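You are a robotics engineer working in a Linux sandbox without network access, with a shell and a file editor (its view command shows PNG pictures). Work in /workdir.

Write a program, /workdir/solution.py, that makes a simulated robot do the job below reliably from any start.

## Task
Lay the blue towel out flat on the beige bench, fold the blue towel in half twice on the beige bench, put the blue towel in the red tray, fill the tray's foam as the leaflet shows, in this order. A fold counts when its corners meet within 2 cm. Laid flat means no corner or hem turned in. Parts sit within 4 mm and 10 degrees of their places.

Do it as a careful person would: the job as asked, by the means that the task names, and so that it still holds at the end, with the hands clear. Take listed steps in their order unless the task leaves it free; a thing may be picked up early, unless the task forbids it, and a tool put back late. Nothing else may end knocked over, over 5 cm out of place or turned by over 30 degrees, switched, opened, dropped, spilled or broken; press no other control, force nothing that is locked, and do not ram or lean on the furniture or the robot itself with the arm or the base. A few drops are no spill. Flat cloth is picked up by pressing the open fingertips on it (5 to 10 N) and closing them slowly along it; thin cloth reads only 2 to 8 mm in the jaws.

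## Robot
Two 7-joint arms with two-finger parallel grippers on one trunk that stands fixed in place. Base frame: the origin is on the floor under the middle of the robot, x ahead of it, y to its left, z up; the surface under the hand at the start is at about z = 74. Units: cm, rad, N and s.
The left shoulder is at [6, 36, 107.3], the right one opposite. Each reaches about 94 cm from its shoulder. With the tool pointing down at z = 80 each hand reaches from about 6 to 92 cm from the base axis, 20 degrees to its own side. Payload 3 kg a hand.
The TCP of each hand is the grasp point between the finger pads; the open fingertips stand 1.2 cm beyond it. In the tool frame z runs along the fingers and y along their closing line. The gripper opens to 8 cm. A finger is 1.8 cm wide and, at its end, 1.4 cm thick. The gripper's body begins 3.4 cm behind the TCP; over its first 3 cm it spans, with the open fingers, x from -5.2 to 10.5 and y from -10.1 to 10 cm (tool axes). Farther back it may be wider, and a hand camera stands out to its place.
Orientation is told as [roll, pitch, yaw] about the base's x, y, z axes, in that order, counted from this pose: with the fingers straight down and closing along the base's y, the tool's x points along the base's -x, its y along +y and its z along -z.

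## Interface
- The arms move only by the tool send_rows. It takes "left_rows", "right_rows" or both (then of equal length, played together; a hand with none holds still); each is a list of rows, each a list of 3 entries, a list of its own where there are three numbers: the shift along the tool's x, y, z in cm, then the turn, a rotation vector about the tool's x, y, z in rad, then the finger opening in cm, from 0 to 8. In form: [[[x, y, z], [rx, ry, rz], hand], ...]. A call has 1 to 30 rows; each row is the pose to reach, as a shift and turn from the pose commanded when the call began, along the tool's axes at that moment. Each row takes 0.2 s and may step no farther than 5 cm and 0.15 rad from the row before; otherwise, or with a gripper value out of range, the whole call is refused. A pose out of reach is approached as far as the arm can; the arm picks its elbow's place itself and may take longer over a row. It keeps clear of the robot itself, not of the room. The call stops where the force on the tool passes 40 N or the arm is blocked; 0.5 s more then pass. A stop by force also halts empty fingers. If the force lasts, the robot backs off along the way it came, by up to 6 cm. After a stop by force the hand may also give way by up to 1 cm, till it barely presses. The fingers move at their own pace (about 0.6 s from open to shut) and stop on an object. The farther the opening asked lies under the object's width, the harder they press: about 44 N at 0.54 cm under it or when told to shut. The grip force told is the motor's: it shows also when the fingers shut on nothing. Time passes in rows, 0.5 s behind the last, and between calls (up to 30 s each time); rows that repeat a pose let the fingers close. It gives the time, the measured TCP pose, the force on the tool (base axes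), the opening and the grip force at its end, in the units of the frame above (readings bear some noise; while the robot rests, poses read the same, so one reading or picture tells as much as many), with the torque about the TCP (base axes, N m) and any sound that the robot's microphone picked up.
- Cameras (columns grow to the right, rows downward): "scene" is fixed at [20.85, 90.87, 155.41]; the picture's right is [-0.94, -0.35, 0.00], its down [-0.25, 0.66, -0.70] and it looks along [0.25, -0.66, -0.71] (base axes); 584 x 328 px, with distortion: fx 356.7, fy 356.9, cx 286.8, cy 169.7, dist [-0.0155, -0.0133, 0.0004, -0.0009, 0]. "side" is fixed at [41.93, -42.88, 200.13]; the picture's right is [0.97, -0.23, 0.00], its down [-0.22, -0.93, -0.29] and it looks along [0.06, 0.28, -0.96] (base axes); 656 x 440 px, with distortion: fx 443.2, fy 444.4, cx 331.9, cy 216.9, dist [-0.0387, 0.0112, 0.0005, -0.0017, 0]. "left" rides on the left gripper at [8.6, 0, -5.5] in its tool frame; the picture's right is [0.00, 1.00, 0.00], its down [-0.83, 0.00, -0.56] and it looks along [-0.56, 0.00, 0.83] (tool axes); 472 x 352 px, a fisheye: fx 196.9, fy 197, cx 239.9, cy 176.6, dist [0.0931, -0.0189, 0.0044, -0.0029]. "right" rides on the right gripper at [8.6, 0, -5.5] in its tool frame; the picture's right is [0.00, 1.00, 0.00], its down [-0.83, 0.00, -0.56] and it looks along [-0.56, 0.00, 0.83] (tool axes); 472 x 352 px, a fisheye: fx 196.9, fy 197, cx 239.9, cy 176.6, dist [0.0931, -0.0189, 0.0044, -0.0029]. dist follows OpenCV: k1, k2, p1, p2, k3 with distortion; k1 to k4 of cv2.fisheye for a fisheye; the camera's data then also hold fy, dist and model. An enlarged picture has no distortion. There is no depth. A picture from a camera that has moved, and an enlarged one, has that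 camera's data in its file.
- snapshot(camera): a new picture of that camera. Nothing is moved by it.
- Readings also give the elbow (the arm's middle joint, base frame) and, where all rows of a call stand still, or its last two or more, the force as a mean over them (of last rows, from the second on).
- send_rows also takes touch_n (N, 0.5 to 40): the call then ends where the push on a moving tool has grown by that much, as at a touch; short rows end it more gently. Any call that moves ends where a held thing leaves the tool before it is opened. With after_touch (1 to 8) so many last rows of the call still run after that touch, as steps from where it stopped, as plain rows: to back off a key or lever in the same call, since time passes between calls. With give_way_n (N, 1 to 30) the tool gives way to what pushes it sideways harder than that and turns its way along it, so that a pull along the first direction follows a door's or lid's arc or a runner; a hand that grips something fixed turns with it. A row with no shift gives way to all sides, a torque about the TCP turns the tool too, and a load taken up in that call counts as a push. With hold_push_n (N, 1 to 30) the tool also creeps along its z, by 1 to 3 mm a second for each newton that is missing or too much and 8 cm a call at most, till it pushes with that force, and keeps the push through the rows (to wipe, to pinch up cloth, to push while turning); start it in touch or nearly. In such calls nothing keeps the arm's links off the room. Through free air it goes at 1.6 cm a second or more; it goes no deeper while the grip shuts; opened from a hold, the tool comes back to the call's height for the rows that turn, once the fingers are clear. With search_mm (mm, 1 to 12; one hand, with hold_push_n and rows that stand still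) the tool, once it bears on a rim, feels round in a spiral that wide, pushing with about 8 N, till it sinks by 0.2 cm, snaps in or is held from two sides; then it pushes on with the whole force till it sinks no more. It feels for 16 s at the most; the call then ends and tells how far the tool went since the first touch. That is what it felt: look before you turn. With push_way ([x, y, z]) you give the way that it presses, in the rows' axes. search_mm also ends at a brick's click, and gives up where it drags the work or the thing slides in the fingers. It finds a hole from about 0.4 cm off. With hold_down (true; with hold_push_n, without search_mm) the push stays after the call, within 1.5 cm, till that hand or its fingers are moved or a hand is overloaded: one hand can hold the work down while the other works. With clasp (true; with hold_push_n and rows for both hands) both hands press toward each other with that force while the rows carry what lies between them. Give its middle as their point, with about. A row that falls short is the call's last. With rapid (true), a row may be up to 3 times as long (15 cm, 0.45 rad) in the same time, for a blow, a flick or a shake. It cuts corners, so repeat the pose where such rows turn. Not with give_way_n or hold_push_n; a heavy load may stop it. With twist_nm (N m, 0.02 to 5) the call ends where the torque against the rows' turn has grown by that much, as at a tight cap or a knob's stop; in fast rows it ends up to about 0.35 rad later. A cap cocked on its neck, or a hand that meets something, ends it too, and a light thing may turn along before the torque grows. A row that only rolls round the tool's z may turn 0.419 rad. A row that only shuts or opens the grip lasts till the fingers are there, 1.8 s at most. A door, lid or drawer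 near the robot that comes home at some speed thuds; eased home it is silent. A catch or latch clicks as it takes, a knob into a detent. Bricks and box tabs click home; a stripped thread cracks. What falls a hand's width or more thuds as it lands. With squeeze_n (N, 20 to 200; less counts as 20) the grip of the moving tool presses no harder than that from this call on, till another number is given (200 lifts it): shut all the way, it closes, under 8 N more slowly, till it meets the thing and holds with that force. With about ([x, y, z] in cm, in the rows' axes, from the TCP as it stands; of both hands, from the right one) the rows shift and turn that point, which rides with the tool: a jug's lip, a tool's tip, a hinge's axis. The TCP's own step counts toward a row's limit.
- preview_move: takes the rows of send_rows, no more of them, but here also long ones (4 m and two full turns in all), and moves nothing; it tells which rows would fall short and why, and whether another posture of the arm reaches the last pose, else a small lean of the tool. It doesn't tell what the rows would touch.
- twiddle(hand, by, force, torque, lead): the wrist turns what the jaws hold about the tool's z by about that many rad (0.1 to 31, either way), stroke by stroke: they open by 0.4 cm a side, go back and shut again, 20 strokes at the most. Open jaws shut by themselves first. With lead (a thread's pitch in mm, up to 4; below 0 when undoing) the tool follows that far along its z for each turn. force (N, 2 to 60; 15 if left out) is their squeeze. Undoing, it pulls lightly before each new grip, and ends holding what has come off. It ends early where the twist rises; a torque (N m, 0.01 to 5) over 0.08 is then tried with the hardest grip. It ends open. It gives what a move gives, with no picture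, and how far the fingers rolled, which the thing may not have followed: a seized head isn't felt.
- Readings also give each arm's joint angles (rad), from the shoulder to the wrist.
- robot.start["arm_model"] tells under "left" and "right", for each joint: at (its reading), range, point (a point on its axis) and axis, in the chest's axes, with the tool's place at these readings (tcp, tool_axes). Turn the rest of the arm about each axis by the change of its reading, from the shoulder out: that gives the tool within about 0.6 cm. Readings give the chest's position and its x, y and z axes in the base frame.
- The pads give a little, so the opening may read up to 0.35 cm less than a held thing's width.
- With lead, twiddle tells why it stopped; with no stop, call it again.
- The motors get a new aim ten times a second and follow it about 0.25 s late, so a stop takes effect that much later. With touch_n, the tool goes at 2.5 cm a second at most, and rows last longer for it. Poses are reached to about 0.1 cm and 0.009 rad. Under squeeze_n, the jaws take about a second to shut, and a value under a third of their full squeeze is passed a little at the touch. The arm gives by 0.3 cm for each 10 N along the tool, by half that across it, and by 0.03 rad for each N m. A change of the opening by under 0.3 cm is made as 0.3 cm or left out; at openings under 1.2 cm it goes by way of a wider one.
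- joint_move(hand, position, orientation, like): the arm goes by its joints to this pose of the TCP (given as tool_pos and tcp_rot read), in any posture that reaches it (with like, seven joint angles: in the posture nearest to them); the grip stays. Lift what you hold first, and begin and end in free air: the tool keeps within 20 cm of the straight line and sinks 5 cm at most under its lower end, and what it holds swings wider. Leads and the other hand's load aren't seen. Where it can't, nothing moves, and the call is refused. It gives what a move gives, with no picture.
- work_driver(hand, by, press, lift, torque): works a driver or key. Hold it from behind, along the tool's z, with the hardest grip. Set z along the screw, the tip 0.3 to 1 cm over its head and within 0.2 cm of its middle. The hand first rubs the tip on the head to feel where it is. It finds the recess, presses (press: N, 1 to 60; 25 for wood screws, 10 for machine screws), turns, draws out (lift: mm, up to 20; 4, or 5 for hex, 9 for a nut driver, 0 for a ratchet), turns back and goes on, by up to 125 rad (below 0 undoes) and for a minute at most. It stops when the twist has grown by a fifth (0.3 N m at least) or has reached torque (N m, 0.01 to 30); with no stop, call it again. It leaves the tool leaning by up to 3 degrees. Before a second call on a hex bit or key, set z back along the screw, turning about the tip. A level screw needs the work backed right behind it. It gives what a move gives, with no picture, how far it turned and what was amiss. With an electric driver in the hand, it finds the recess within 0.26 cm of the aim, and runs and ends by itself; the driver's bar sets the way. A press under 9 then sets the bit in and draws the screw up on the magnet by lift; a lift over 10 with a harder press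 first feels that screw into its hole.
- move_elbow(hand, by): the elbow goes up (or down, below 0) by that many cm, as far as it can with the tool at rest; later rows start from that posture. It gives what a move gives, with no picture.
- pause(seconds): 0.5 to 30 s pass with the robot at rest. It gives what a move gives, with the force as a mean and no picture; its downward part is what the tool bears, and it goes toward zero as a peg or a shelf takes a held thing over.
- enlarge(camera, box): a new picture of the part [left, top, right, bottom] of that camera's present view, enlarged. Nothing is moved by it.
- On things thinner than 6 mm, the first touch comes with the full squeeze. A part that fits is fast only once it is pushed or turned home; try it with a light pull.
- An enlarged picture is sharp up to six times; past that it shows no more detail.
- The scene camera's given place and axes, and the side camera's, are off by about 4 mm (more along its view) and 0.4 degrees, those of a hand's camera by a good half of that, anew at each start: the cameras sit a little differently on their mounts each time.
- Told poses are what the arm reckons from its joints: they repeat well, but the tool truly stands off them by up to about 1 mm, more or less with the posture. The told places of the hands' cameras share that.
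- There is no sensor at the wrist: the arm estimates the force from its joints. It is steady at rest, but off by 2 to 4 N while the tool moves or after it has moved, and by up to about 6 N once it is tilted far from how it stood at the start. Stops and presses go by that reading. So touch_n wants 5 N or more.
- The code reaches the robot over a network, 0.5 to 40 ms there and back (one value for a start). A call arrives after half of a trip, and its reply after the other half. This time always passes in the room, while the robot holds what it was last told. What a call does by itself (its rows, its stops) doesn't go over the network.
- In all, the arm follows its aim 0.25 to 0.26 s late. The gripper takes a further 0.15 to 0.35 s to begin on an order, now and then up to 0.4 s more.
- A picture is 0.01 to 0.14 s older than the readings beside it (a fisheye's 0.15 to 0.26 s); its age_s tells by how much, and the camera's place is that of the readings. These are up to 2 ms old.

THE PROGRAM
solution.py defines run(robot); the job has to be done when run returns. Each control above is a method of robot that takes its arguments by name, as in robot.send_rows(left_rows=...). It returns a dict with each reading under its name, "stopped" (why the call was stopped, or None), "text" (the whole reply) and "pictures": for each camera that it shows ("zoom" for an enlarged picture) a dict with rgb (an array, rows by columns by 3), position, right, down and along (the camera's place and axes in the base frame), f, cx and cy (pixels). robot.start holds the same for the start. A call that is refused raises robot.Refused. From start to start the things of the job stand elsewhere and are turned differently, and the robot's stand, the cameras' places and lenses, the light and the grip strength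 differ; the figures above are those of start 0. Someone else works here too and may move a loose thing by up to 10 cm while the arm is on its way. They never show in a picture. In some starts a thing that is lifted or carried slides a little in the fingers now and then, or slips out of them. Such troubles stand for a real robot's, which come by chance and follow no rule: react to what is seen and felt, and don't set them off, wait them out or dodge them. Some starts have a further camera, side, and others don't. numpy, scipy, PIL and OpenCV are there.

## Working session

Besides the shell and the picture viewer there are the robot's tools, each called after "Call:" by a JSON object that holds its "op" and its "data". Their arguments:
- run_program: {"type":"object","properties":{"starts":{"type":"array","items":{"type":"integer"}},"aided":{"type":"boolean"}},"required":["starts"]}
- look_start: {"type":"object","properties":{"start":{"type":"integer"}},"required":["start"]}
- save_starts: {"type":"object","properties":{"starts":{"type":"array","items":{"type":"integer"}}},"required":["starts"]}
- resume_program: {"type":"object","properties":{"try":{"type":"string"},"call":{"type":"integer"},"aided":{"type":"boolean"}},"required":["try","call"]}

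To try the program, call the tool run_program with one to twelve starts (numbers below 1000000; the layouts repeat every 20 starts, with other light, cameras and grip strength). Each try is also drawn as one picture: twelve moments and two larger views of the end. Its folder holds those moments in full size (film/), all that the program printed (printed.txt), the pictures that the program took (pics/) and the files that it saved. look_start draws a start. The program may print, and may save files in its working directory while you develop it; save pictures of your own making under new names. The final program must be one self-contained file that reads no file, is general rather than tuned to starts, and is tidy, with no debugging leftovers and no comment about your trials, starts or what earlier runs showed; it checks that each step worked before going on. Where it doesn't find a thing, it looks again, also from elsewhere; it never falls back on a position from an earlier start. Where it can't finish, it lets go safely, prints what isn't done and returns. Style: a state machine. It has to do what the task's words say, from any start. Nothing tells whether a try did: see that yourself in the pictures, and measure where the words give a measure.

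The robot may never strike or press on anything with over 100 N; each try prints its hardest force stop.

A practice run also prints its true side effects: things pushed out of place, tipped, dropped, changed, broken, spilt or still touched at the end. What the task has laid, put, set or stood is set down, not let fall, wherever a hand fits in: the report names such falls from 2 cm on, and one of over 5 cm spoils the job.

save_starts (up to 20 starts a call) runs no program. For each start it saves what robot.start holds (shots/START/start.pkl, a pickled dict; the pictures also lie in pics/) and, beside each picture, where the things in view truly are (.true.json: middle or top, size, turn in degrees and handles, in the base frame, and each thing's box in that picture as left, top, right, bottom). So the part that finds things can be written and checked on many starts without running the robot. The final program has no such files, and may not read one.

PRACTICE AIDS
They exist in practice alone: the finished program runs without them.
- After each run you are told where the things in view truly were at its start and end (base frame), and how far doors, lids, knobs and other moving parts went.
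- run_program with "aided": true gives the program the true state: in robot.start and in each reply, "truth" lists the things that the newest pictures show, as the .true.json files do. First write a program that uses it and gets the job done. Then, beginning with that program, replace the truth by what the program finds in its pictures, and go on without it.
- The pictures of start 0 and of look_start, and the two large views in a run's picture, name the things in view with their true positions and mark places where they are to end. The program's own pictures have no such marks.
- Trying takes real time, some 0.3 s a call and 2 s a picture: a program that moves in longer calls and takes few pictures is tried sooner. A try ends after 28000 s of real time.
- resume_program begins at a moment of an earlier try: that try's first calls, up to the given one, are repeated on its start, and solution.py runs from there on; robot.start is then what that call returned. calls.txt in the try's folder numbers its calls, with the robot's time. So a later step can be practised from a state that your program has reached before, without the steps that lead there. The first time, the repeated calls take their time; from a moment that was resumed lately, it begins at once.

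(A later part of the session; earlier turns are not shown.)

```bash
cd /workdir; cat src/4_towel.py
```

```text
# ---------------------------------------------------------------- the towel's outline

def evened(rim):
    """A rim smoothed, anticlockwise, in steps of 0.2 cm."""
    if cv2.contourArea(rim.astype(np.float32), True) < 0:
        rim = rim[::-1]
    rim = gaussian_filter1d(rim, 1.5, axis=0, mode="wrap")
    rim = np.vstack([rim, rim[:1]])
    run = np.r_[0, np.cumsum(norm(np.diff(rim, axis=0)))]
    return np.stack([np.interp(np.arange(0, run[-1], 0.2), run, rim[:, k]) for k in (0, 1)], 1)


def area(rim):
    return cv2.contourArea(rim.astype(np.float32))


def bends(rim, span):
    a, b = rim - np.roll(rim, span, 0), np.roll(rim, -span, 0) - rim
    return np.arctan2(a[:, 0] * b[:, 1] - a[:, 1] * b[:, 0], (a * b).sum(1))


def tips(rim):
    sharp = bends(rim, 5)
    return [i for i in range(len(rim)) if sharp[i] > 0.5 and sharp[i] == sharp.take(range(i - 6, i + 7), mode="wrap").max()]


def hems(rim):
    """Stretches of the rim that may be a whole hem, best first: (score, first index, last index)."""
    sharp, wide = bends(rim, 5), bends(rim, 12)
    found = []
    for i, j in product(tips(rim), repeat=2):
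        count = (j - i) % len(rim)
        if 110 < count < 190:
            between = sharp.take(range(i + 8, i + count - 7), mode="wrap")
            rough = (np.maximum(-between - 0.2, 0) + np.maximum(between - 0.6, 0)).sum()
            score = sum(min(wide[k], 1.5) + 0.5 * min(sharp[k], 1.3) for k in (i, j))
            found.append((score - 0.2 * abs(count * 0.2 - 32) - 0.2 * rough, i, j))
    return sorted(found, reverse=True)


def chord(rim, point, direction):
    """Where a line through a point leaves the rim, backward and forward, as distances along it."""
    along = (rim[np.abs((rim - point) @ perp(direction)) < 0.4] - point) @ direction
    need(len(along) > 1 and np.ptp(along) > 2, "the towel is not where its outline suggests")
    middle = (along.min() + along.max()) / 2
    return along[along < middle].mean(), along[along > middle].mean()


def corner_of(rim, u, v):
    """Where the two sides of a rim that face along u and along v meet."""
    a, b = rim @ u, rim @ v
    x, y = a[np.argmax(a + b)], b[np.argmax(a + b)]
    first, second = (a > x - 2) & (np.abs(b - y + 2.5) < 1.2), (b > y - 2) & (np.abs(a - x + 2.5) < 1.2)
    return u * (np.median(a[first]) if first.any() else x) + v * (np.median(b[second]) if second.any() else y)


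class Rectangle:
    """The rectangle along the sides of a rim; u points roughly ahead and v to the left."""

    def __init__(self, rim):
        self.rim = rim
        self.centre, _, angle = cv2.minAreaRect(rim.astype(np.float32))
        self.u = towards(wrap(np.radians(angle), np.pi / 2))
        for _ in range(2):
            sides = []
            for d in (self.u, perp(self.u), -self.u, -perp(self.u)):
                out, along = (rim - self.centre) @ d, (rim - self.centre) @ perp(d)
                side = (out > 0.3 * out.max()) & (np.abs(along) < 0.33 * np.ptp(along))
                sides.append(np.polyfit(along[side], out[side], 1) if side.sum() > 5 else (0, out.max()))
            slope, out = np.transpose(sides)
            self.centre = self.centre + self.u * (out[0] - out[2]) / 2 + perp(self.u) * (out[1] - out[3]) / 2
            self.u = towards(heading(self.u) - np.median(slope))
        self.v, self.size = perp(self.u), out[:2] + out[2:]

    def corner_gap(self):
        """How far the rim is from the rectangle's corners, at most."""
        corners = self.centre + grid([-0.5, 0.5], [-0.5, 0.5]).reshape(-1, 2) * self.size @ np.array([self.u, self.v])
        return norm(self.rim[:, None] - corners).min(0).max()


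def grooves(view, rim, margin):
    """The area of the dark lines that hems and pleats draw inside a rim, farther in than a margin."""
    inside = cv2.fillPoly(np.zeros(view.seen.shape, np.uint8), [((rim - view.origin) / view.res).astype(np.int32)], 1)
    deep = cv2.distanceTransform(inside, cv2.DIST_L2, 5) * view.res > margin
    shade = np.log(cv2.GaussianBlur(view.rgb[..., 1:].sum(-1) + 20, (0, 0), 1.0))
    groove = cv2.morphologyEx(shade, cv2.MORPH_BLACKHAT, cv2.getStructuringElement(cv2.MORPH_ELLIPSE, (7, 7)))
    return (deep & (groove > 0.05)).sum() * view.res ** 2


# least and most of the short and of the long side, widest gap at a corner, most groove
NEAT = (((32.0, 35.0), (32.0, 35.0), 1.1, np.inf), ((15.5, 17.5), (32.0, 34.8), 1.3, 1.0), ((15.5, 17.6), (15.5, 17.9), 1.4, 1.0))


def is_neat(view, rim, folds):
    """Whether the towel lies flat, or folded so many times with its corners together."""
    box, (*sides, gap, groove) = Rectangle(rim), NEAT[folds]
    return (all(low < size < high for size, (low, high) in zip(sorted(box.size), sides)) and area(rim) > 0.96 * box.size.prod()
            and box.corner_gap() < gap and grooves(view, rim, 1.8) < groove)


# ---------------------------------------------------------------- handling the towel

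ELBOW_OUT = (-0.7, 1.1, 1.4, 2.1, -1.1, 1.4, -0.3)
ELBOW_AHEAD = (-0.3, 0.9, 1.1, 2.6, -2.1, 1.0, 1.3)
ELBOW_UP = (0.0, 0.1, 0.0, 2.1, 0.0, 0.9, 0.0)
ABREAST = {"left": -np.pi / 2, "right": np.pi / 2}
PRESS_Z = BENCH_Z + 1.1
SPLAY = 0.25
TILT = 0.33
OVER, JUT = -3, 1.9
TRAIL = ((0, 91.2), (1, 88.2), (5, 85.7), (13.7, 78.5), (17.2, 76.6))


def pair(centre, z, span, splay=0.0, back=0.0, turn=0.0):
    """Waypoints for both hands abreast, leaning apart and back toward the robot; turn swings the pair round."""
    out = {h: towards(turn + SIGN[h] * np.pi / 2) for h in HANDS}
    return {h: way(centre + out[h] * span / 2, z, ABREAST[h] + turn, leaning(out[h], splay) + leaning(-AHEAD, back)) for h in HANDS}


def pinning(hand, pin, turn, tilt, gap, splay=SPLAY):
    """The waypoint, one of a pair abreast, at which the far finger's tip rests on a point; tilt lowers the near finger."""
    u = towards(turn)
    yaw, lean = ABREAST[hand] + turn, leaning(SIGN[hand] * perp(u), splay) + leaning(-u, tilt)
    place = pin - frame(yaw, lean) @ vec(0.9, SIGN[hand] * gap / 2, 1.2)
    return way(place, place[2], yaw, lean, gap)


def above(hand, waypoint, turn):
    """The way down to a waypoint, one of a pair abreast."""
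    high = filled(way(waypoint[:2] + towards(turn) * 4 + SIGN[hand] * perp(towards(turn)) * 2, 88), waypoint)
    return [in_reach(hand, high, 0), in_reach(hand, filled(way(z=waypoint[2] + 3), waypoint), 0)]


class Scoop(NamedTuple):
    """How a hand takes all layers at the towel's near end: its far finger pins them and the near one pushes them against that."""
    hand: str
    pin: np.ndarray     # where the far finger rests
    turn: float
    bite: float         # from the cloth's end to that finger
    tilt: float = 0.0   # the hand's lean, which takes the near finger below the bench's edge
    drop: float = 0.0   # or else how much lower that finger goes, on the bench
    ease: float = 0.0   # how far the hand rises while it shuts
    splay: float = SPLAY

    def pose(self, gap, up=0.0, grip=None):
        waypoint = pinning(self.hand, self.pin + vec(0, 0, up), self.turn, self.tilt + self.drop / (gap + 1.4), gap, self.splay)
        return filled(way(grip=grip), waypoint)

    def start(self):
        return self.pose(1.3 + self.bite)

    def closing(self):
        gaps = np.linspace(1.3 + self.bite, 1.3, 1 + int(2.2 * self.bite))
        steps = [self.pose(gap, grip=grip) for wider, gap in zip(gaps, gaps[1:]) for grip in (wider, gap)]
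        return steps + [self.pose(0.5, up * self.ease, grip) for grip, up in ((1.3, 0.3), (0, 0.3), (0, 1), (0, 1))]


class Towel:
    """The two-handed work on the towel."""

    def __init__(self, rig, bench):
        self.rig, self.bench = rig, bench
        self.centre = self.lane = self.scene = self.hint = None

    def ready(self, like):
        """Puts the arms, well above the bench, in a posture."""
        rig, waiting = self.rig, set(HANDS)
        for hand in HANDS * 2:
            if hand in waiting:
                place = (self.bench.edge + 17, self.bench.home[1] + 25 + SIGN[hand] * 22)
                with suppress(rig.robot.Refused):
                    rig.attempt(**{hand: way(z=max(92, rig.aim[hand][2]), grip=8)})
                    rig.posture(hand, way(place, 104, ABREAST[hand] * (like is ELBOW_OUT), (0, 0)), like)
                    waiting.remove(hand)
        need(not waiting, "an arm cannot get into its posture")

    def aside(self):
        """The waypoint at which the left hand is out of the right one's way."""
        return way((max(46, self.bench.edge + 10), self.lane + 38), 108, -0.9, (0, 0), 8)

    def stand_back(self):
        """Takes both hands up off the towel, and the left one aside."""
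        rig, paths = self.rig, {}
        for hand, pose in rig.aim.items():
            y = SIGN[hand] * max(SIGN[hand] * pose[1], SIGN[hand] * self.centre[1] + 14)
            up = way((np.clip(pose[0], 44, self.bench.edge + 20), y), max(94, pose[2]), pose[3], (0, 0), pose[6])
            paths[hand] = [way(z=max(pose[2], min(pose[2] + 4, 83))), in_reach(hand, up, 27)]
        paths["left"].append(self.aside())
        rig.move(**paths)

    def view(self, half=21, height=116):
        """The towel's rim as seen from above."""
        rig, bench = self.rig, self.bench
        self.stand_back()
        for _ in range(3):
            rig.move(hold=1, right=rig.overhead("right", (min(self.centre[0] - 2, bench.edge + 22), self.centre[1]), height))
            view = rig.look("right", self.centre, half, BENCH_Z + 0.2)
            rims = view.patches(is_towel(*view.tint(bench.paper["right"])), 30)
            if rims:
                middle = (rims[0].min(0) + rims[0].max(0)) / 2
                whole = np.abs(rims[0] - self.centre).max() < half + 0.5
                self.centre = middle
                if whole:
                    self.scene = view
                    return evened(rims[0])
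            half, height = half + 6, min(height + 8, 126)
        raise Setback("the towel is not in sight")

    def reachable(self, *pairs):
        return {h: [in_reach(h, filled(p[h], self.rig.aim[h]), 27) for p in pairs] for h in HANDS}

    def sweep(self, *pairs, **arguments):
        """Moves both hands, with the towel, through pairs of waypoints."""
        self.rig.move(**self.reachable(*pairs), **arguments)

    # ----- taking hold

    def stances(self, hand, xy, yaw, opening):
        """Ways to set open fingertips on a point, square to a yaw and clear of the things around: (cost, waypoint)."""
        obstacles, found = self.bench.obstacles(), []
        for quarter, lean in product((-1, 0, 1, 2), (0, -0.25, 0.25, 0.5)):
            turn = ABREAST[hand] + wrap(yaw + quarter * np.pi / 2 - ABREAST[hand])
            pose = way(xy, PRESS_Z + 0.7 * abs(lean), turn, leaning(towards(turn), lean), opening)
            on_bench = xy[0] - self.bench.edge > max(2, 0.8 + abs(np.sin(turn)) * (opening / 2 + 0.7))
            if on_bench and room(pose, obstacles) > 0.5 and 25 < norm(stretch_of(hand, pose)) < 71.3:
                found.append((abs(turn - ABREAST[hand]) + 2 * abs(lean) + lean + 0.8 * abs(quarter), pose))
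        return found

    def approach(self, grasps):
        """Paths that bring the hands from well above to just over their grasps, the right one ahead of the left."""
        paths = {}
        for hand, grasp in grasps.items():
            start, top = self.rig.aim[hand], 103 if hand == "left" and grasp[0] > self.bench.leaflet[0] - 12 else 90
            high, low = (in_reach(hand, filled(way(z=min(z, start[2])), grasp), 27) for z in (top, 84))
            paths[hand] = [high if hand == "right" else 0.7 * start + 0.3 * high, high, low, filled(way(z=grasp[2] + 2), grasp)]
        return paths

    def press(self, grasps):
        """Brings the fingertips down on the towel."""
        rig = self.rig
        rig.move(**{h: filled(way(z=g[2] + 0.9), g) for h, g in grasps.items()})
        rig.rub(step=0.25, hold=1, **grasps)
        print('  press', [(round(rig.pos[h][2] - g[2], 2), round(rig.force[h][2])) for h, g in grasps.items()], end='') #DEV

    def pinch(self, grasps, inward=1.5):
        """Gathers a ridge of cloth between the fingers and lifts it a little; a hand that misses tries again, farther in and harder."""
        rig, middle = self.rig, np.mean([g[:2] for g in grasps.values()], 0)
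        for _ in range(3):
            self.press(grasps)
            closing = {h: [filled(way(grip=gap), g) for gap in (*np.linspace(g[6], 1.4, 5)[1:], 0, 0, 0)] for h, g in grasps.items()}
            rig.rub(options={"squeeze_n": 200}, **closing)
            missed = self.lift({h: unit(middle - g[:2]) * 0.4 for h, g in grasps.items()})
            if not missed:
                return
            grasps = {h: grasps[h] + vec(*unit(self.centre - grasps[h][:2]) * inward, -0.1, 0, 0, 0, 0) for h in missed}
            rig.fingers(**{h: [g[6]] * 2 for h, g in grasps.items()})
        raise Setback("a hand missed the towel")

    def lift(self, shifts):
        """Raises shut hands a little, each with a level shift; gives those that hold nothing."""
        rig = self.rig
        if max(rig.width[h] for h in shifts) > 0.5:
            rig.fingers(**dict.fromkeys(shifts, 0))
        rig.rub(step=1.0, **{h: way(rig.aim[h][:2] + shift, BENCH_Z + 4.5, grip=0) for h, shift in shifts.items()})
        print(' lifted', [rig.width[h] for h in shifts]) #DEV
        return [h for h in shifts if rig.width[h] < 0.12]

    def tauten(self, poses, spans):
        """Draws the hands apart, through the waypoints that poses gives for each span, till the towel pulls; gives the span before."""
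        rig, pulls = self.rig, []
        for span in spans:
            self.sweep(poses(span), hold=1)
            pulls.append((rig.force["right"] - rig.force["left"]) @ unit(rig.pos["left"] - rig.pos["right"]))
            if pulls[-1] - pulls[0] > 5:
                break
        print('  span %.1f' % span, np.round(pulls).astype(int)) #DEV
        return spans[len(pulls) - 2]

    # ----- laying it flat

    def hem_grasps(self, rim, candidates):
        """Grasps at the ends of the first hem that both hands can get at, and the turns that bring it across; or None."""
        for _, *ends in candidates:
            options, turns = [], {}
            for hand, (k, sense) in zip(HANDS, sorted(zip(ends, (1, -1)), key=lambda end: -rim[end[0], 1])):
                along = unit(rim[(k + sense * 22) % len(rim)] - rim[(k + sense * 3) % len(rim)])
                turns[hand] = wrap(heading(along) - ABREAST[hand])
                options.append(self.stances(hand, rim[k] + 1.8 * along + 1.5 * sense * perp(along), ABREAST[hand] + turns[hand], 4.0))
            for left, right in sorted(product(*options), key=lambda both: both[0][0] + both[1][0])[:12]:
                grasps = {"left": left[1], "right": right[1]}
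                apart = min(room(left[1], shell(right[1])), room(right[1], shell(left[1])))
                if apart > 1.5 and self.rig.feasible(**self.approach(grasps)):
< truncated lines 293-303 >
... p) for h, p in pair(vec(self.bench.edge + x, self.lane), z, span, back=back).items()}

        middle = np.mean([g[:2] for g in grasps.values()], 0)
        self.sweep({h: way(g[:2] + unit(middle - g[:2]) * 1.5 * (norm(middle - g[:2]) > 12), 86) for h, g in grasps.items()}, held(22, 109, 19))
        span = self.tauten(lambda s: held(22, 109, s), (20, 22.5, 24.5, 26, 27, 28, 29, 30))
        self.sweep(held(36, 107, span, 0.45), hold=3)
        self.sweep(held(35, 103, span, 0.45), held(28, 99, span, 0.2), held(8, 81, span), step=2.5)
        self.sweep(held(OVER, 78.5, span) if span > 21 and self.trails_far() else held(6, 78, span), step=2.5, hold=1)
        self.rig.fingers(left=[2, 4, 5, 5], right=[2, 4, 5, 5])
        self.centre = vec(self.bench.edge + 14, self.lane)

    def trails_far(self):
        """Whether enough of the held towel lies on the bench to keep it there when its hem hangs over the edge."""
        blue = False
        for hand in HANDS:
            view = TopView(self.rig.robot.snapshot(camera=hand)["pictures"][hand], (self.bench.edge + 31, self.lane), (9, 20), res=0.4)
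            blue = blue | is_towel(*view.tint(self.bench.paper[hand])) & view.seen
            print('  far', hand, int((is_towel(*view.tint(self.bench.paper[hand])) & view.seen).sum() * 0.16), end='') #DEV
        print() #DEV
        return blue.sum() * view.res ** 2 > 120

    def draw_out(self, rim):
        """Draws the towel away from the robot under two fingertips on its far hem, which pulls it straight."""
        box, obstacles, grasps, goals = Rectangle(rim), self.bench.obstacles(), {}, {}
        for hand in HANDS:
            for aside in SIGN[hand] * np.arange(min(box.size[1] / 2 - 2, 14.5), 3, -1):
                goal = in_reach(hand, way((self.bench.edge + TOWEL_SIDE + 1.2, self.lane + aside), PRESS_Z, 0, (0, 0), 0.5))
                goal[2] += 0.1 + 0.7 * norm(goal[4:6])
                point = box.centre + box.v * aside
                grasps[hand], goals[hand] = filled(way(point + box.u * (chord(rim, point, box.u)[1] - 1.6)), goal), goal
                if min(room(goal, obstacles), room(grasps[hand], obstacles)) > 1:
                    break
        self.rig.move(**self.approach(grasps))
        self.press(grasps)
        self.rig.rub(step=0.8, hold=1, **goals)
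        print(' drawn', [self.rig.force[h] for h in HANDS], aside) #DEV
        self.centre = vec(self.bench.edge + 19, self.lane)

    def shake_out(self, rim):
        """Hangs the towel by the sharpest corner that a hand can get at and trails it out on the bench."""
        rig, sharp, edge = self.rig, bends(rim, 10), self.bench.edge
        options = []
        for k, hand in product(tips(rim), HANDS):
            inward = unit(rim[(k + 10) % len(rim)] + rim[k - 10] - 2 * rim[k])
            point = rim[k] + 2.6 * inward
            options += [(0.3 * cost - sharp[k] + 0.04 * norm(point - self.hint), hand, grasp)
                        for cost, grasp in self.stances(hand, point, heading(inward), 3.6)]
        for _, hand, grasp in sorted(options, key=lambda option: option[0])[:12]:
            if rig.feasible(**self.approach({hand: grasp})):
                break
        else:
            raise Setback("no corner of the towel can be got at")
        print('  tip', hand, np.round(grasp[:6] - [edge, self.lane, 74, 0, 0, 0], 1)) #DEV
        if hand == "left":
            self.bench.withdraw("right")
        rig.move(**{hand: [*self.approach({hand: grasp})[hand][:-1], way(z=grasp[2] + 3)]})
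        rig.attempt(step=0.25, options={"touch_n": 6}, **{hand: grasp})
        grasp[2] = max(grasp[2], rig.pos[hand][2] - 0.3)
        self.pinch({hand: grasp})
        far, near = (vec(edge + x, self.lane + y) for x, y in ((min(30, 72 - edge), 15), (8, -15)))
        path = ((rig.aim[hand], 96), (far, 122), (far, 118), (0.9 * far + 0.1 * near, 110), (near, 78))
        rig.move(step=3, **{hand: [in_reach(hand, way(xy, z, ABREAST[hand], (0, 0), 0), 27) for xy, z in path]})
        rig.fingers(**{hand: [2, 4, 5, 5]})
        self.centre = (far + near) / 2

    def put_down(self):
        """Lays whatever the hands hold of the towel on the bench."""
        rig = self.rig
        hands = [h for h in HANDS if rig.aim[h][6] == 0]
        if any(rig.width[h] > 0.12 and rig.pos[h][2] > 81 for h in hands):
            middle = np.mean([rig.aim[h][:3] for h in hands], 0)
            near = 6 + middle[0] - min(rig.aim[h][0] for h in hands)
            ahead = max(near, min(8 + 0.6 * (middle[2] - 78), 24))
            shifts = (vec(self.bench.edge + x, self.lane, z) - middle for x, z in ((ahead, middle[2]), (near, 78.5)))
            poses = [{h: filled(way(rig.aim[h][:2] + shift[:2], rig.aim[h][2] + shift[2]), rig.aim[h]) for h in hands} for shift in shifts]
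            rig.attempt(step=3, **{h: [in_reach(h, p[h], 27) for p in poses] for h in hands})
            self.centre = vec(self.bench.edge + 16, self.lane)

    # ----- folding

    def strip_place(self):
        """The middle and heading for the doubled towel, so that one corner juts over the bench's edge and the hands have room at both ends."""
        bench = self.bench
        side, obstacles, options = bench.berth()[1] + 14.5, bench.obstacles(), []
        for y, turn in product(side + np.arange(10, 30), np.arange(-0.55, -0.2, 0.05)):
            u, v = towards(turn), perp(towards(turn))
            end = vec(bench.edge - JUT + turn, y) + v * TOWEL_SIDE / 4
            grips = {h: pinning(h, vec(*(end + u * 2.5 + SIGN[h] * v * 7.6), BENCH_Z), turn, TILT * (h == "right"), 2) for h in HANDS}
            margins = (*((norm(stretch_of(h, grips[h])) - 24) / 2 for h in HANDS), y + TOWEL_SIDE * u[1] - side - 1,
                       room(pair(end + u * 31, 77, 13.4, SPLAY, turn=turn)["left"], obstacles))
            options.append((min(*margins, 2) - abs(turn + 0.35) - 0.01 * y, end + u * TOWEL_SIDE / 2, turn, margins))
        print('  place', np.round(max(options, key=lambda option: option[0])[3], 1)) #DEV
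        return max(options, key=lambda option: option[0])[1:3]

    def fold_once(self, rim):
        """Lifts the flat towel by the ends of its midline, swings it round and lays it down doubled, moving to the left."""
        bench, box = self.bench, Rectangle(rim)
        bench.edge = find_edge(self.scene, bench.paper["right"], bench.edge + 1.5, 3, self.lane + np.arange(-18, 18))
        right, left = chord(rim, box.centre, box.v)
        middle, span, turn = box.centre + box.v * (left + right) / 2, left - right - 2.8, heading(box.u)
        goal, slant = self.strip_place()
        grasps = {h: filled(p, way(grip=4.4)) for h, p in pair(middle, PRESS_Z, span, turn=turn).items()}
        self.rig.move(**self.approach(grasps))
        self.pinch(grasps, 0)
        self.sweep(pair(middle, 86, span - 1, turn=turn), pair(middle, 93, span - 1.2), step=2.5)
        span = self.tauten(lambda s: pair(middle, 93, s), span + vec(-0.8, -0.2, 0.4, 1.0))
        forward = perp(towards(slant))
        start = goal - forward * 11
        for turn in slant + np.pi / 2 * vec(1, -1) * (1 if goal[1] < -2 else -1):
            swing = [pair(middle + (start - middle) * k, 93, span - 0.3, turn=turn * k) for k in np.linspace(0, 1, 7)[1:]]
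            laying = [pair(start + forward * run, z, span, turn=turn) for run, z in TRAIL]
            overswing = pair(start, 93, span, turn=1.1 * turn)
            if self.rig.feasible(**self.reachable(*swing[1::2], overswing, *laying[::2], pair(goal + forward * 9, 77, span, turn=turn))):
                break
            print('not', turn, self.rig.preview[:300]) #DEV
        self.sweep(*swing, turn=0.1, hold=3)
        self.sweep(*laying, step=2)
        self.lay_down(forward, 0.0)
        self.centre = goal

    def lay_down(self, forward, thickness, opening=4.0, hands=HANDS):
        """Lowers the held cloth and opens the leading fingers; the hands move and open by turns, as grippers lag."""
        rig = self.rig
        rig.rub(step=0.3, **{h: way(z=PRESS_Z + 0.55 + thickness + 0.7 * norm(rig.aim[h][4:6])) for h in hands})
        if V.get('pics') and thickness: rig.robot.enlarge(camera='right', box=[110, 100, 370, 270]); rig.robot.tw('down') #DEV
        paths = {h: [] for h in hands}
        for hand, gap in product(hands, np.linspace(1.3, opening, 4)):
            paths[hand] += [way(grip=gap), in_reach(hand, filled(way(rig.aim[hand][:2] + forward * gap / 2, grip=gap), rig.aim[hand]), 0)]
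        rig.rub(hold=1, **paths)

    def scoop(self, how, weights):
        """Scoops with the right hand while the left one, at the first of some waypoints that suits, keeps the top layer from creeping."""
        rig, start = self.rig, how.start()
        for weight in (in_reach("left", waypoint) for waypoint in weights):
            paths = {"left": above("left", weight, how.turn), "right": above("right", start, how.turn)}
            if rig.feasible(left=[*paths["left"], weight + vec(0, -0.7, 0, 0, 0, 0, 0)], right=[*paths["right"], how.pose(0.5)]):
                break
            print('   no', weight, rig.preview[:200].replace('\n', ' ')) #DEV
        rig.move(**paths)
        self.press({"left": weight, "right": start})
        rig.rub(options={"squeeze_n": 200}, left=weight, right=how.closing())
        rig.rub(left=way(z=weight[2] + 4))

    def take_end(self, box):
        """Takes the doubled towel's jutting end by both corners; gives each hand's bite and the span between them."""
        rig, turn, end = self.rig, heading(box.u), box.centre - box.u * (box.size[0] / 2 - 3)
        sides = dict(zip(HANDS[::-1], chord(box.rim, end, box.v)))
        bites = {"left": 2.3, "right": np.clip((self.bench.edge - box.rim[:, 0].min() + 0.6) / box.u[0], 2.3, 3.3)}

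        def pin(hand, inset):
            hem = chord(box.rim, end + box.v * (sides[hand] - SIGN[hand] * 2.3), box.u)[0]
            return vec(*(end + box.u * (hem + bites[hand]) + box.v * (sides[hand] - SIGN[hand] * inset)), BENCH_Z)

        left = Scoop("left", pin("left", 1.4), turn, bites["left"], drop=0.27, ease=0.45)
        right = Scoop("right", pin("right", 0.8), turn, bites["right"], tilt=TILT, ease=0.45)
        for ahead in (0, 5, 10, 15):
            with suppress(rig.robot.Refused):
                high = above("right", right.start(), turn)[0]
                rig.posture("right", filled(way(high[:2] + AHEAD * ahead, 88 + ahead / 2), high), ELBOW_AHEAD)
                break
        points = [end + box.u * (box.size[0] - back) + box.v * (sides["right"] + aside) for back in (6, 9, 12) for aside in np.arange(7, 14, 1.5)]
        self.scoop(right, [pinning("left", vec(*point, BENCH_Z - 0.08), turn, 0, 2) for point in points])
        rig.rub(left=filled(way(z=rig.aim["left"][2]), left.start()))
        self.press({"left": left.start()})
        rig.rub(options={"squeeze_n": 200}, left=left.closing(), right=rig.aim["right"])
        print(' shut', [rig.width[h] for h in HANDS], end='') #DEV
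        need(not self.lift(dict.fromkeys(HANDS, box.u * 2.8)), "a hand missed the towel's end")
        if V.get('pics'): rig.robot.enlarge(camera='right', box=[110, 100, 370, 270]); rig.robot.tw('lifted') #DEV
        return bites, sides["left"] - sides["right"] - 3.6

    def far_corner(self, box, expected):
        """Where the right hand, on its way there, sees the doubled towel's far right corner."""
        view = self.rig.look("right", expected + box.v * 2, 7, BENCH_Z + 0.25, 0.07)
        around = box_distance((view.xy - expected) @ np.array([box.u, box.v]).T - (0, 2), (5, 5)) < 0
        rims = view.patches(is_towel(*view.tint(self.bench.paper["right"])) & around, 12)
        corner = corner_of(rims[0], box.u, -box.v) if rims else expected
        print('  corner', corner - expected) #DEV
        return corner if norm(corner - expected) < 3 else expected

    def fold_twice(self, rim):
        """Carries the jutting end of the doubled towel over onto its far end."""
        box = Rectangle(rim)
        turn, corner = heading(box.u), corner_of(rim, box.u, -box.v)
        print('  jut %.2f' % (self.bench.edge - rim[:, 0].min()), 'edge %.2f' % (self.bench.edge - self.rig.robot.edge)) #DEV
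        bites, span = self.take_end(box)

        def arc(*points):
            end = corner + box.v * (span / 2 + 1.25)
            return ({h: pair(end - box.u * (short + bites[h]), z, span, SPLAY, turn=turn)[h] for h in HANDS} for short, z in points)

        self.sweep(*arc((20, 84.2), (14.2, 88.2), (10, 87.1), (6, 84)), step=1.5, hold=2)
        corner = self.far_corner(box, corner)
        if V.get('pics'): self.rig.robot.tw('arc'); print('   seen', corner - self.rig.robot.o[:2]) #DEV
        self.sweep(*arc((1.5, 79.2), (0, 77.4)), step=1.5)
        self.lay_down(box.u, 0.45)
        self.centre = box.centre + box.u * 8.3

    # ----- stowing

    def towing(self, u, goal, across):
        """Waypoints that swing the folded towel, which trails along u, round and over the tray's left wall."""
        start, entry = self.rig.aim["right"][:2], goal + across * 13
        handles = start, start + towards(heading(-u) + 1.1) * 7, entry + towards(heading(across) + 0.3) * 8, entry
        t = np.linspace(0, 1, 14)[1:, None]
        curve = sum(k * t ** i * (1 - t) ** (3 - i) * handle for i, (k, handle) in enumerate(zip((1, 3, 3, 1), handles)))
        tail, path = start + u * 9, []
        for xy in (*curve, *np.linspace(entry, goal - across * 5.7, 12)[1:]):
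            tail = xy + unit(tail - xy) * 9
            z = np.interp((xy - goal) @ across, (-5.7, -2, 14, 21), (77.6, 81.3, 81.3, 78.5))
            path.append(in_reach("right", way(xy, z, ABREAST["right"] + heading(tail - xy), (0, 0), 0)))
        return path

    def stow(self, rim):
        """Takes the folded towel by the middle of its crease and tows it into the tray's compartment."""
        rig, box, tray, bite = self.rig, Rectangle(rim), self.bench.tray, 3.8
        turn, goal, across = heading(box.u), posed(COMPARTMENT, tray)[:2], perp(towards(tray[3]))
        pin = box.centre + box.u * (chord(rim, box.centre, box.u)[0] + bite) - box.v * 1.2
        points = [box.centre + box.u * (box.size[0] / 2 - back) + box.v * aside for back in (2.5, 5) for aside in (5.8, 6.8)]
        self.scoop(Scoop("right", vec(*pin, BENCH_Z + 0.05), turn, bite, drop=0.36, splay=0),
                   [pinning("left", vec(*point, BENCH_Z - 0.03), turn, 0, 2, 0.45) for point in points])
        rig.move(left=[way(rig.aim["left"][:2] + box.v * 6 - box.u * 6, 92), self.aside()])
        print(' shut', rig.width['right'], end='') #DEV
        need(not self.lift({"right": box.u * 2.8}), "the hand missed the towel's crease")
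        if V.get('pics'): rig.robot.enlarge(camera='right', box=[110, 100, 370, 270]); rig.robot.tw('lifted') #DEV
        rig.move(step=2, right=self.towing(box.u, goal, across))
        self.centre = goal
        self.lay_down(-across, 0.95, 3.1, ["right"])
```

```bash
cd /workdir; cat src/5_job.py; cat tmp/batch.py; cat solution.py
```

```text
# ---------------------------------------------------------------- the job

STEPS = ("lay the towel flat", "fold it twice", "put it in the tray", "fill the foam", "put the tray back")

# state: (how often it may be entered, where to go on after a setback in it)
STATES = {
    "survey": (3, "survey"),
    "clear": (8, "clear"),
    "make_room": (12, "make_room"),
    "assess": (40, "make_room"),
    "spread": (12, "make_room"),
    "draw_out": (14, "make_room"),
    "shake_out": (10, "make_room"),
    "fold_once": (7, "make_room"),
    "fold_twice": (7, "make_room"),
    "stow": (6, "make_room"),
    "dock": (10, "dock"),
    "fill": (20, "dock"),
    "seat": (6, "dock"),
    "tidy": (3, "tidy"),
}


class Job:
    """The state machine: each state does its step, checks it and names the next state."""

    def __init__(self, robot):
        self.robot, self.rig = robot, Rig(robot)
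        self.bench = Bench(self.rig)
        self.towel = Towel(self.rig, self.bench)
        self.visits, self.misses, self.done, self.rim = Counter(), Counter(), set(), None
        self.tried, self.sitting = [], set()

    def run(self, state="survey"):
        while state:
            limit, fallback = STATES[state]
            self.visits[state] += 1
            if self.visits[state] > limit:
                print(f"Giving up on '{state}'.")
                state = None if state in ("survey", "tidy") else "tidy"
                continue
            try:
                print('>>', state, self.mark()) #DEV
                state = getattr(self, state)()
            except (Setback, self.robot.Refused) as trouble:
                print(f"Setback in '{state}': {trouble}")
                self.let_go()
                state = fallback
        undone = [step for step in STEPS if step not in self.done]
        print("Not done: " + "; ".join(undone) if undone else "The job is done.")

    def let_go(self):
        """Puts down whatever is held and takes the open hands up."""
        rig, bench = self.rig, self.bench
        with suppress(Setback, self.robot.Refused):
            if bench.carried and rig.width[bench.carried[0]] > 1:
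                bench.set_down(*bench.carried)
            elif not bench.carried and self.towel.lane is not None:
                self.towel.put_down()
        bench.carried = None
        for hand in HANDS:
            with suppress(self.robot.Refused):
                rig.fingers(**{hand: [min(8, max(rig.aim[hand][6], rig.width[hand] + 1.5, 3))] * 3})
                rig.attempt(**{hand: in_reach(hand, filled(way(z=max(88, rig.aim[hand][2])), rig.aim[hand]))})

    # ----- making ready

    def survey(self):
        self.bench.survey()
        self.towel.lane = self.bench.home[1] + 23.7
        self.towel.centre = self.towel.hint = vec(self.bench.edge + 22, self.towel.lane + 7)
        return "clear"

    def in_the_way(self, part, pose):
        return pose[1] - part.width() / 2 < self.bench.home[1] + 53

    def clear(self):
        """Stands the parts that are in the towel's way farther off."""
        bench = self.bench
        if self.visits["clear"] > 1:
            self.towel.ready(ELBOW_UP)
        bench.find_loose()
        while True:
            blocking = [part for part, pose in bench.parts.items() if self.in_the_way(part, pose)]
            if not blocking:
                bench.withdraw("left")
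                return "make_room"
            part = max(blocking, key=lambda p: p.height - 3 * self.misses[p])
            self.misses[part] += 1
            bench.shift("left", part, bench.free_spot("left", part, (bench.edge + 4, bench.leaflet[0] - 7), (bench.home[1] + 57, bench.end - 4)))
            self.misses[part] = 0

    def make_room(self):
        """Has the tray a little to the right, and the arms ready for the towel."""
        bench = self.bench
        if norm(bench.tray[:2] - bench.berth()[:2]) > 1.5:
            if self.visits["make_room"] > 1:
                self.towel.ready(ELBOW_UP)
            bench.slide_tray(bench.berth())
        bench.heap = bench.heap[:0]
        self.towel.ready(ELBOW_OUT)
        return "assess"

    # ----- the towel

    def look(self, folds):
        """Looks at the towel; tells whether it lies neatly with so many folds."""
        self.rim = self.towel.view(*((13, 105) if folds == 2 else (21, 116)))
        self.info(folds) #DEV
        return is_neat(self.towel.scene, self.rim, folds)

    def juts(self):
        """Whether the doubled towel lies as the second fold needs it, with its near right corner over the bench's edge."""
        box = Rectangle(self.rim)
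        return box.size[0] > box.size[1] and heading(box.u) < -0.1 and self.bench.edge - self.rim[:, 0].min() > 0.7

    def assess(self):
        """Takes up the folding where it stopped, or chooses what brings the towel nearer to lying flat."""
        flat, box = self.look(0), Rectangle(self.rim)
        if STEPS[0] in self.done and is_neat(self.towel.scene, self.rim, 2) and self.misses["stow"] < 3:
            self.misses["stow"] += 1
            self.done.add(STEPS[1])
            return "stow"
        if STEPS[0] in self.done and is_neat(self.towel.scene, self.rim, 1) and self.juts() and self.misses["fold"] < 2:
            self.misses["fold"] += 1
            return "fold_twice"
        self.done -= set(STEPS[:3])
        self.misses["stow"] = self.misses["fold"] = 0
        near = box.centre[0] - box.size[0] / 2 - self.bench.edge
        if flat and abs(box.centre[1] - self.towel.lane) < 4 and near < 6:
            self.done.add(STEPS[0])
            self.tried = []
            return "fold_once"
        if box.size[1] > 25 and area(self.rim) > 450 and near < 1 and self.tried[-2:] != ["draw_out"] * 2:
            return "draw_out"
        if area(self.rim) < 320 and self.visits["fold_twice"] and "shake_out" not in self.tried[-1:]:
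            return "shake_out"
        patience = 4 if area(self.rim) > 700 else 2
        return "shake_out" if self.tried[-patience:] == ["spread"] * patience else "spread"

    def spread(self):
        """Takes the likeliest hem; of a towel that keeps a corner turned in, one that ends at that corner."""
        candidates = hems(self.rim)[:4]
        if area(self.rim) > 0.95 * TOWEL_SIDE ** 2:
            self.misses["flat"] += 1
            candidates = candidates if self.misses["flat"] % 2 else candidates[::-1]
        choice = self.towel.hem_grasps(self.rim, candidates)
        if not choice:
            return "shake_out"
        self.towel.spread(*choice)
        self.tried.append("spread")
        return "assess"

    def draw_out(self):
        self.tried.append("draw_out")
        self.towel.draw_out(self.rim)
        return "assess"

    def shake_out(self):
        self.tried.append("shake_out")
        self.towel.shake_out(self.rim)
        return "assess"

    def fold_once(self):
        self.towel.fold_once(self.rim)
        need(self.look(1), "the first fold is not neat")
        return "fold_twice"

    def fold_twice(self):
        self.towel.fold_twice(self.rim)
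        need(self.look(2), "the second fold is not neat")
        self.done.add(STEPS[1])
        return "stow"

    def stow(self):
        bench = self.bench
        bench.slide_tray(bench.berth())
        self.towel.stow(self.rim)
        self.look(2)
        inside = box_distance((self.rim - posed(COMPARTMENT, bench.tray)[:2]) @ posed(np.eye(3), bench.tray * [0, 0, 0, 1])[:2, :2].T, (11.1, 10.7))
        print('  inside %.1f' % inside.max(), 'groove %.1f' % grooves(self.towel.scene, self.rim, 2.2)) #DEV
        need(inside.max() < 5, "the towel is not in the tray")
        if inside.max() < 0.5 and grooves(self.towel.scene, self.rim, 2.2) < 6:
            self.done.add(STEPS[2])
        return "dock"

    # ----- the foam

    def dock(self):
        """Brings the foam within the left hand's reach, and finds it and the parts that are still to go in."""
        bench = self.bench
        self.towel.ready(ELBOW_UP)
        bench.withdraw("left")
        bench.slide_tray(bench.dock())
        bench.find_loose()
        need(not bench.lost or self.visits["dock"] > 3, "not in sight: " + ", ".join(part.name for part in bench.lost))
        if not bench.loose():
            return "tidy"
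        bench.gauge_foam("left")
        return "fill"

    def fill(self):
        self.bench.insert("left", self.bench.loose()[0])
        return "seat"

    def seat(self):
        """Checks the part that went in last, and works it home if it sits askew."""
        bench, part = self.bench, self.bench.seated[-1]
        for tries in range(4):
            if bench.sits("left", part):
                self.sitting.add(part)
                break
            if tries < 3:
                bench.reseat("left", part)
        if len(self.sitting) == len(LEAFLET_ORDER):
            self.done.add(STEPS[3])
        return "fill" if bench.loose() else "tidy"

    def tidy(self):
        """Slides the tray back to where it stood and takes the hands away."""
        bench = self.bench
        if STEPS[3] not in self.done:
            self.towel.ready(ELBOW_UP)
        bench.withdraw("left")
        bench.slide_tray(bench.home)
        self.done.add(STEPS[4])


def run(robot):
    Job(robot).run()
import sys; sys.path.insert(0,'/workdir')
from devrun import *
def go(j,r):
    main.V.update(pics=1)
    main.STATES.update(fold_twice=(3,'make_room'),stow=(2,'make_room'),spread=(5,'make_room'),fold_once=(3,'make_room'),clear=(4,'clear'),dock=(5,'dock'),shake_out=(4,'make_room'),draw_out=(6,'make_room'))
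    j.run()
def run(robot): guard(robot,go)
import sys; sys.path.insert(0,'/workdir')
from devrun import *
def go(j,r):
    main.V.update(pics=1); run='075'
    aim=dict(j.rig.aim); restore(j,run,131); j.rig.aim=aim; j.bench.tray=j.bench.home-vec(6.5,1,0,0)
    j.rim=pickle.load(open('/workdir/runs/%s_start%d/look2_%d.pkl'%(run,j.robot.no,145),'rb'))[0][0]
    r.tw('start'); t=j.towel; b=j.bench
    b.slide_tray(b.home-vec(0,4,0,0))
    t.stow(j.rim); j.look(2)
def run(robot): guard(robot,go)
```

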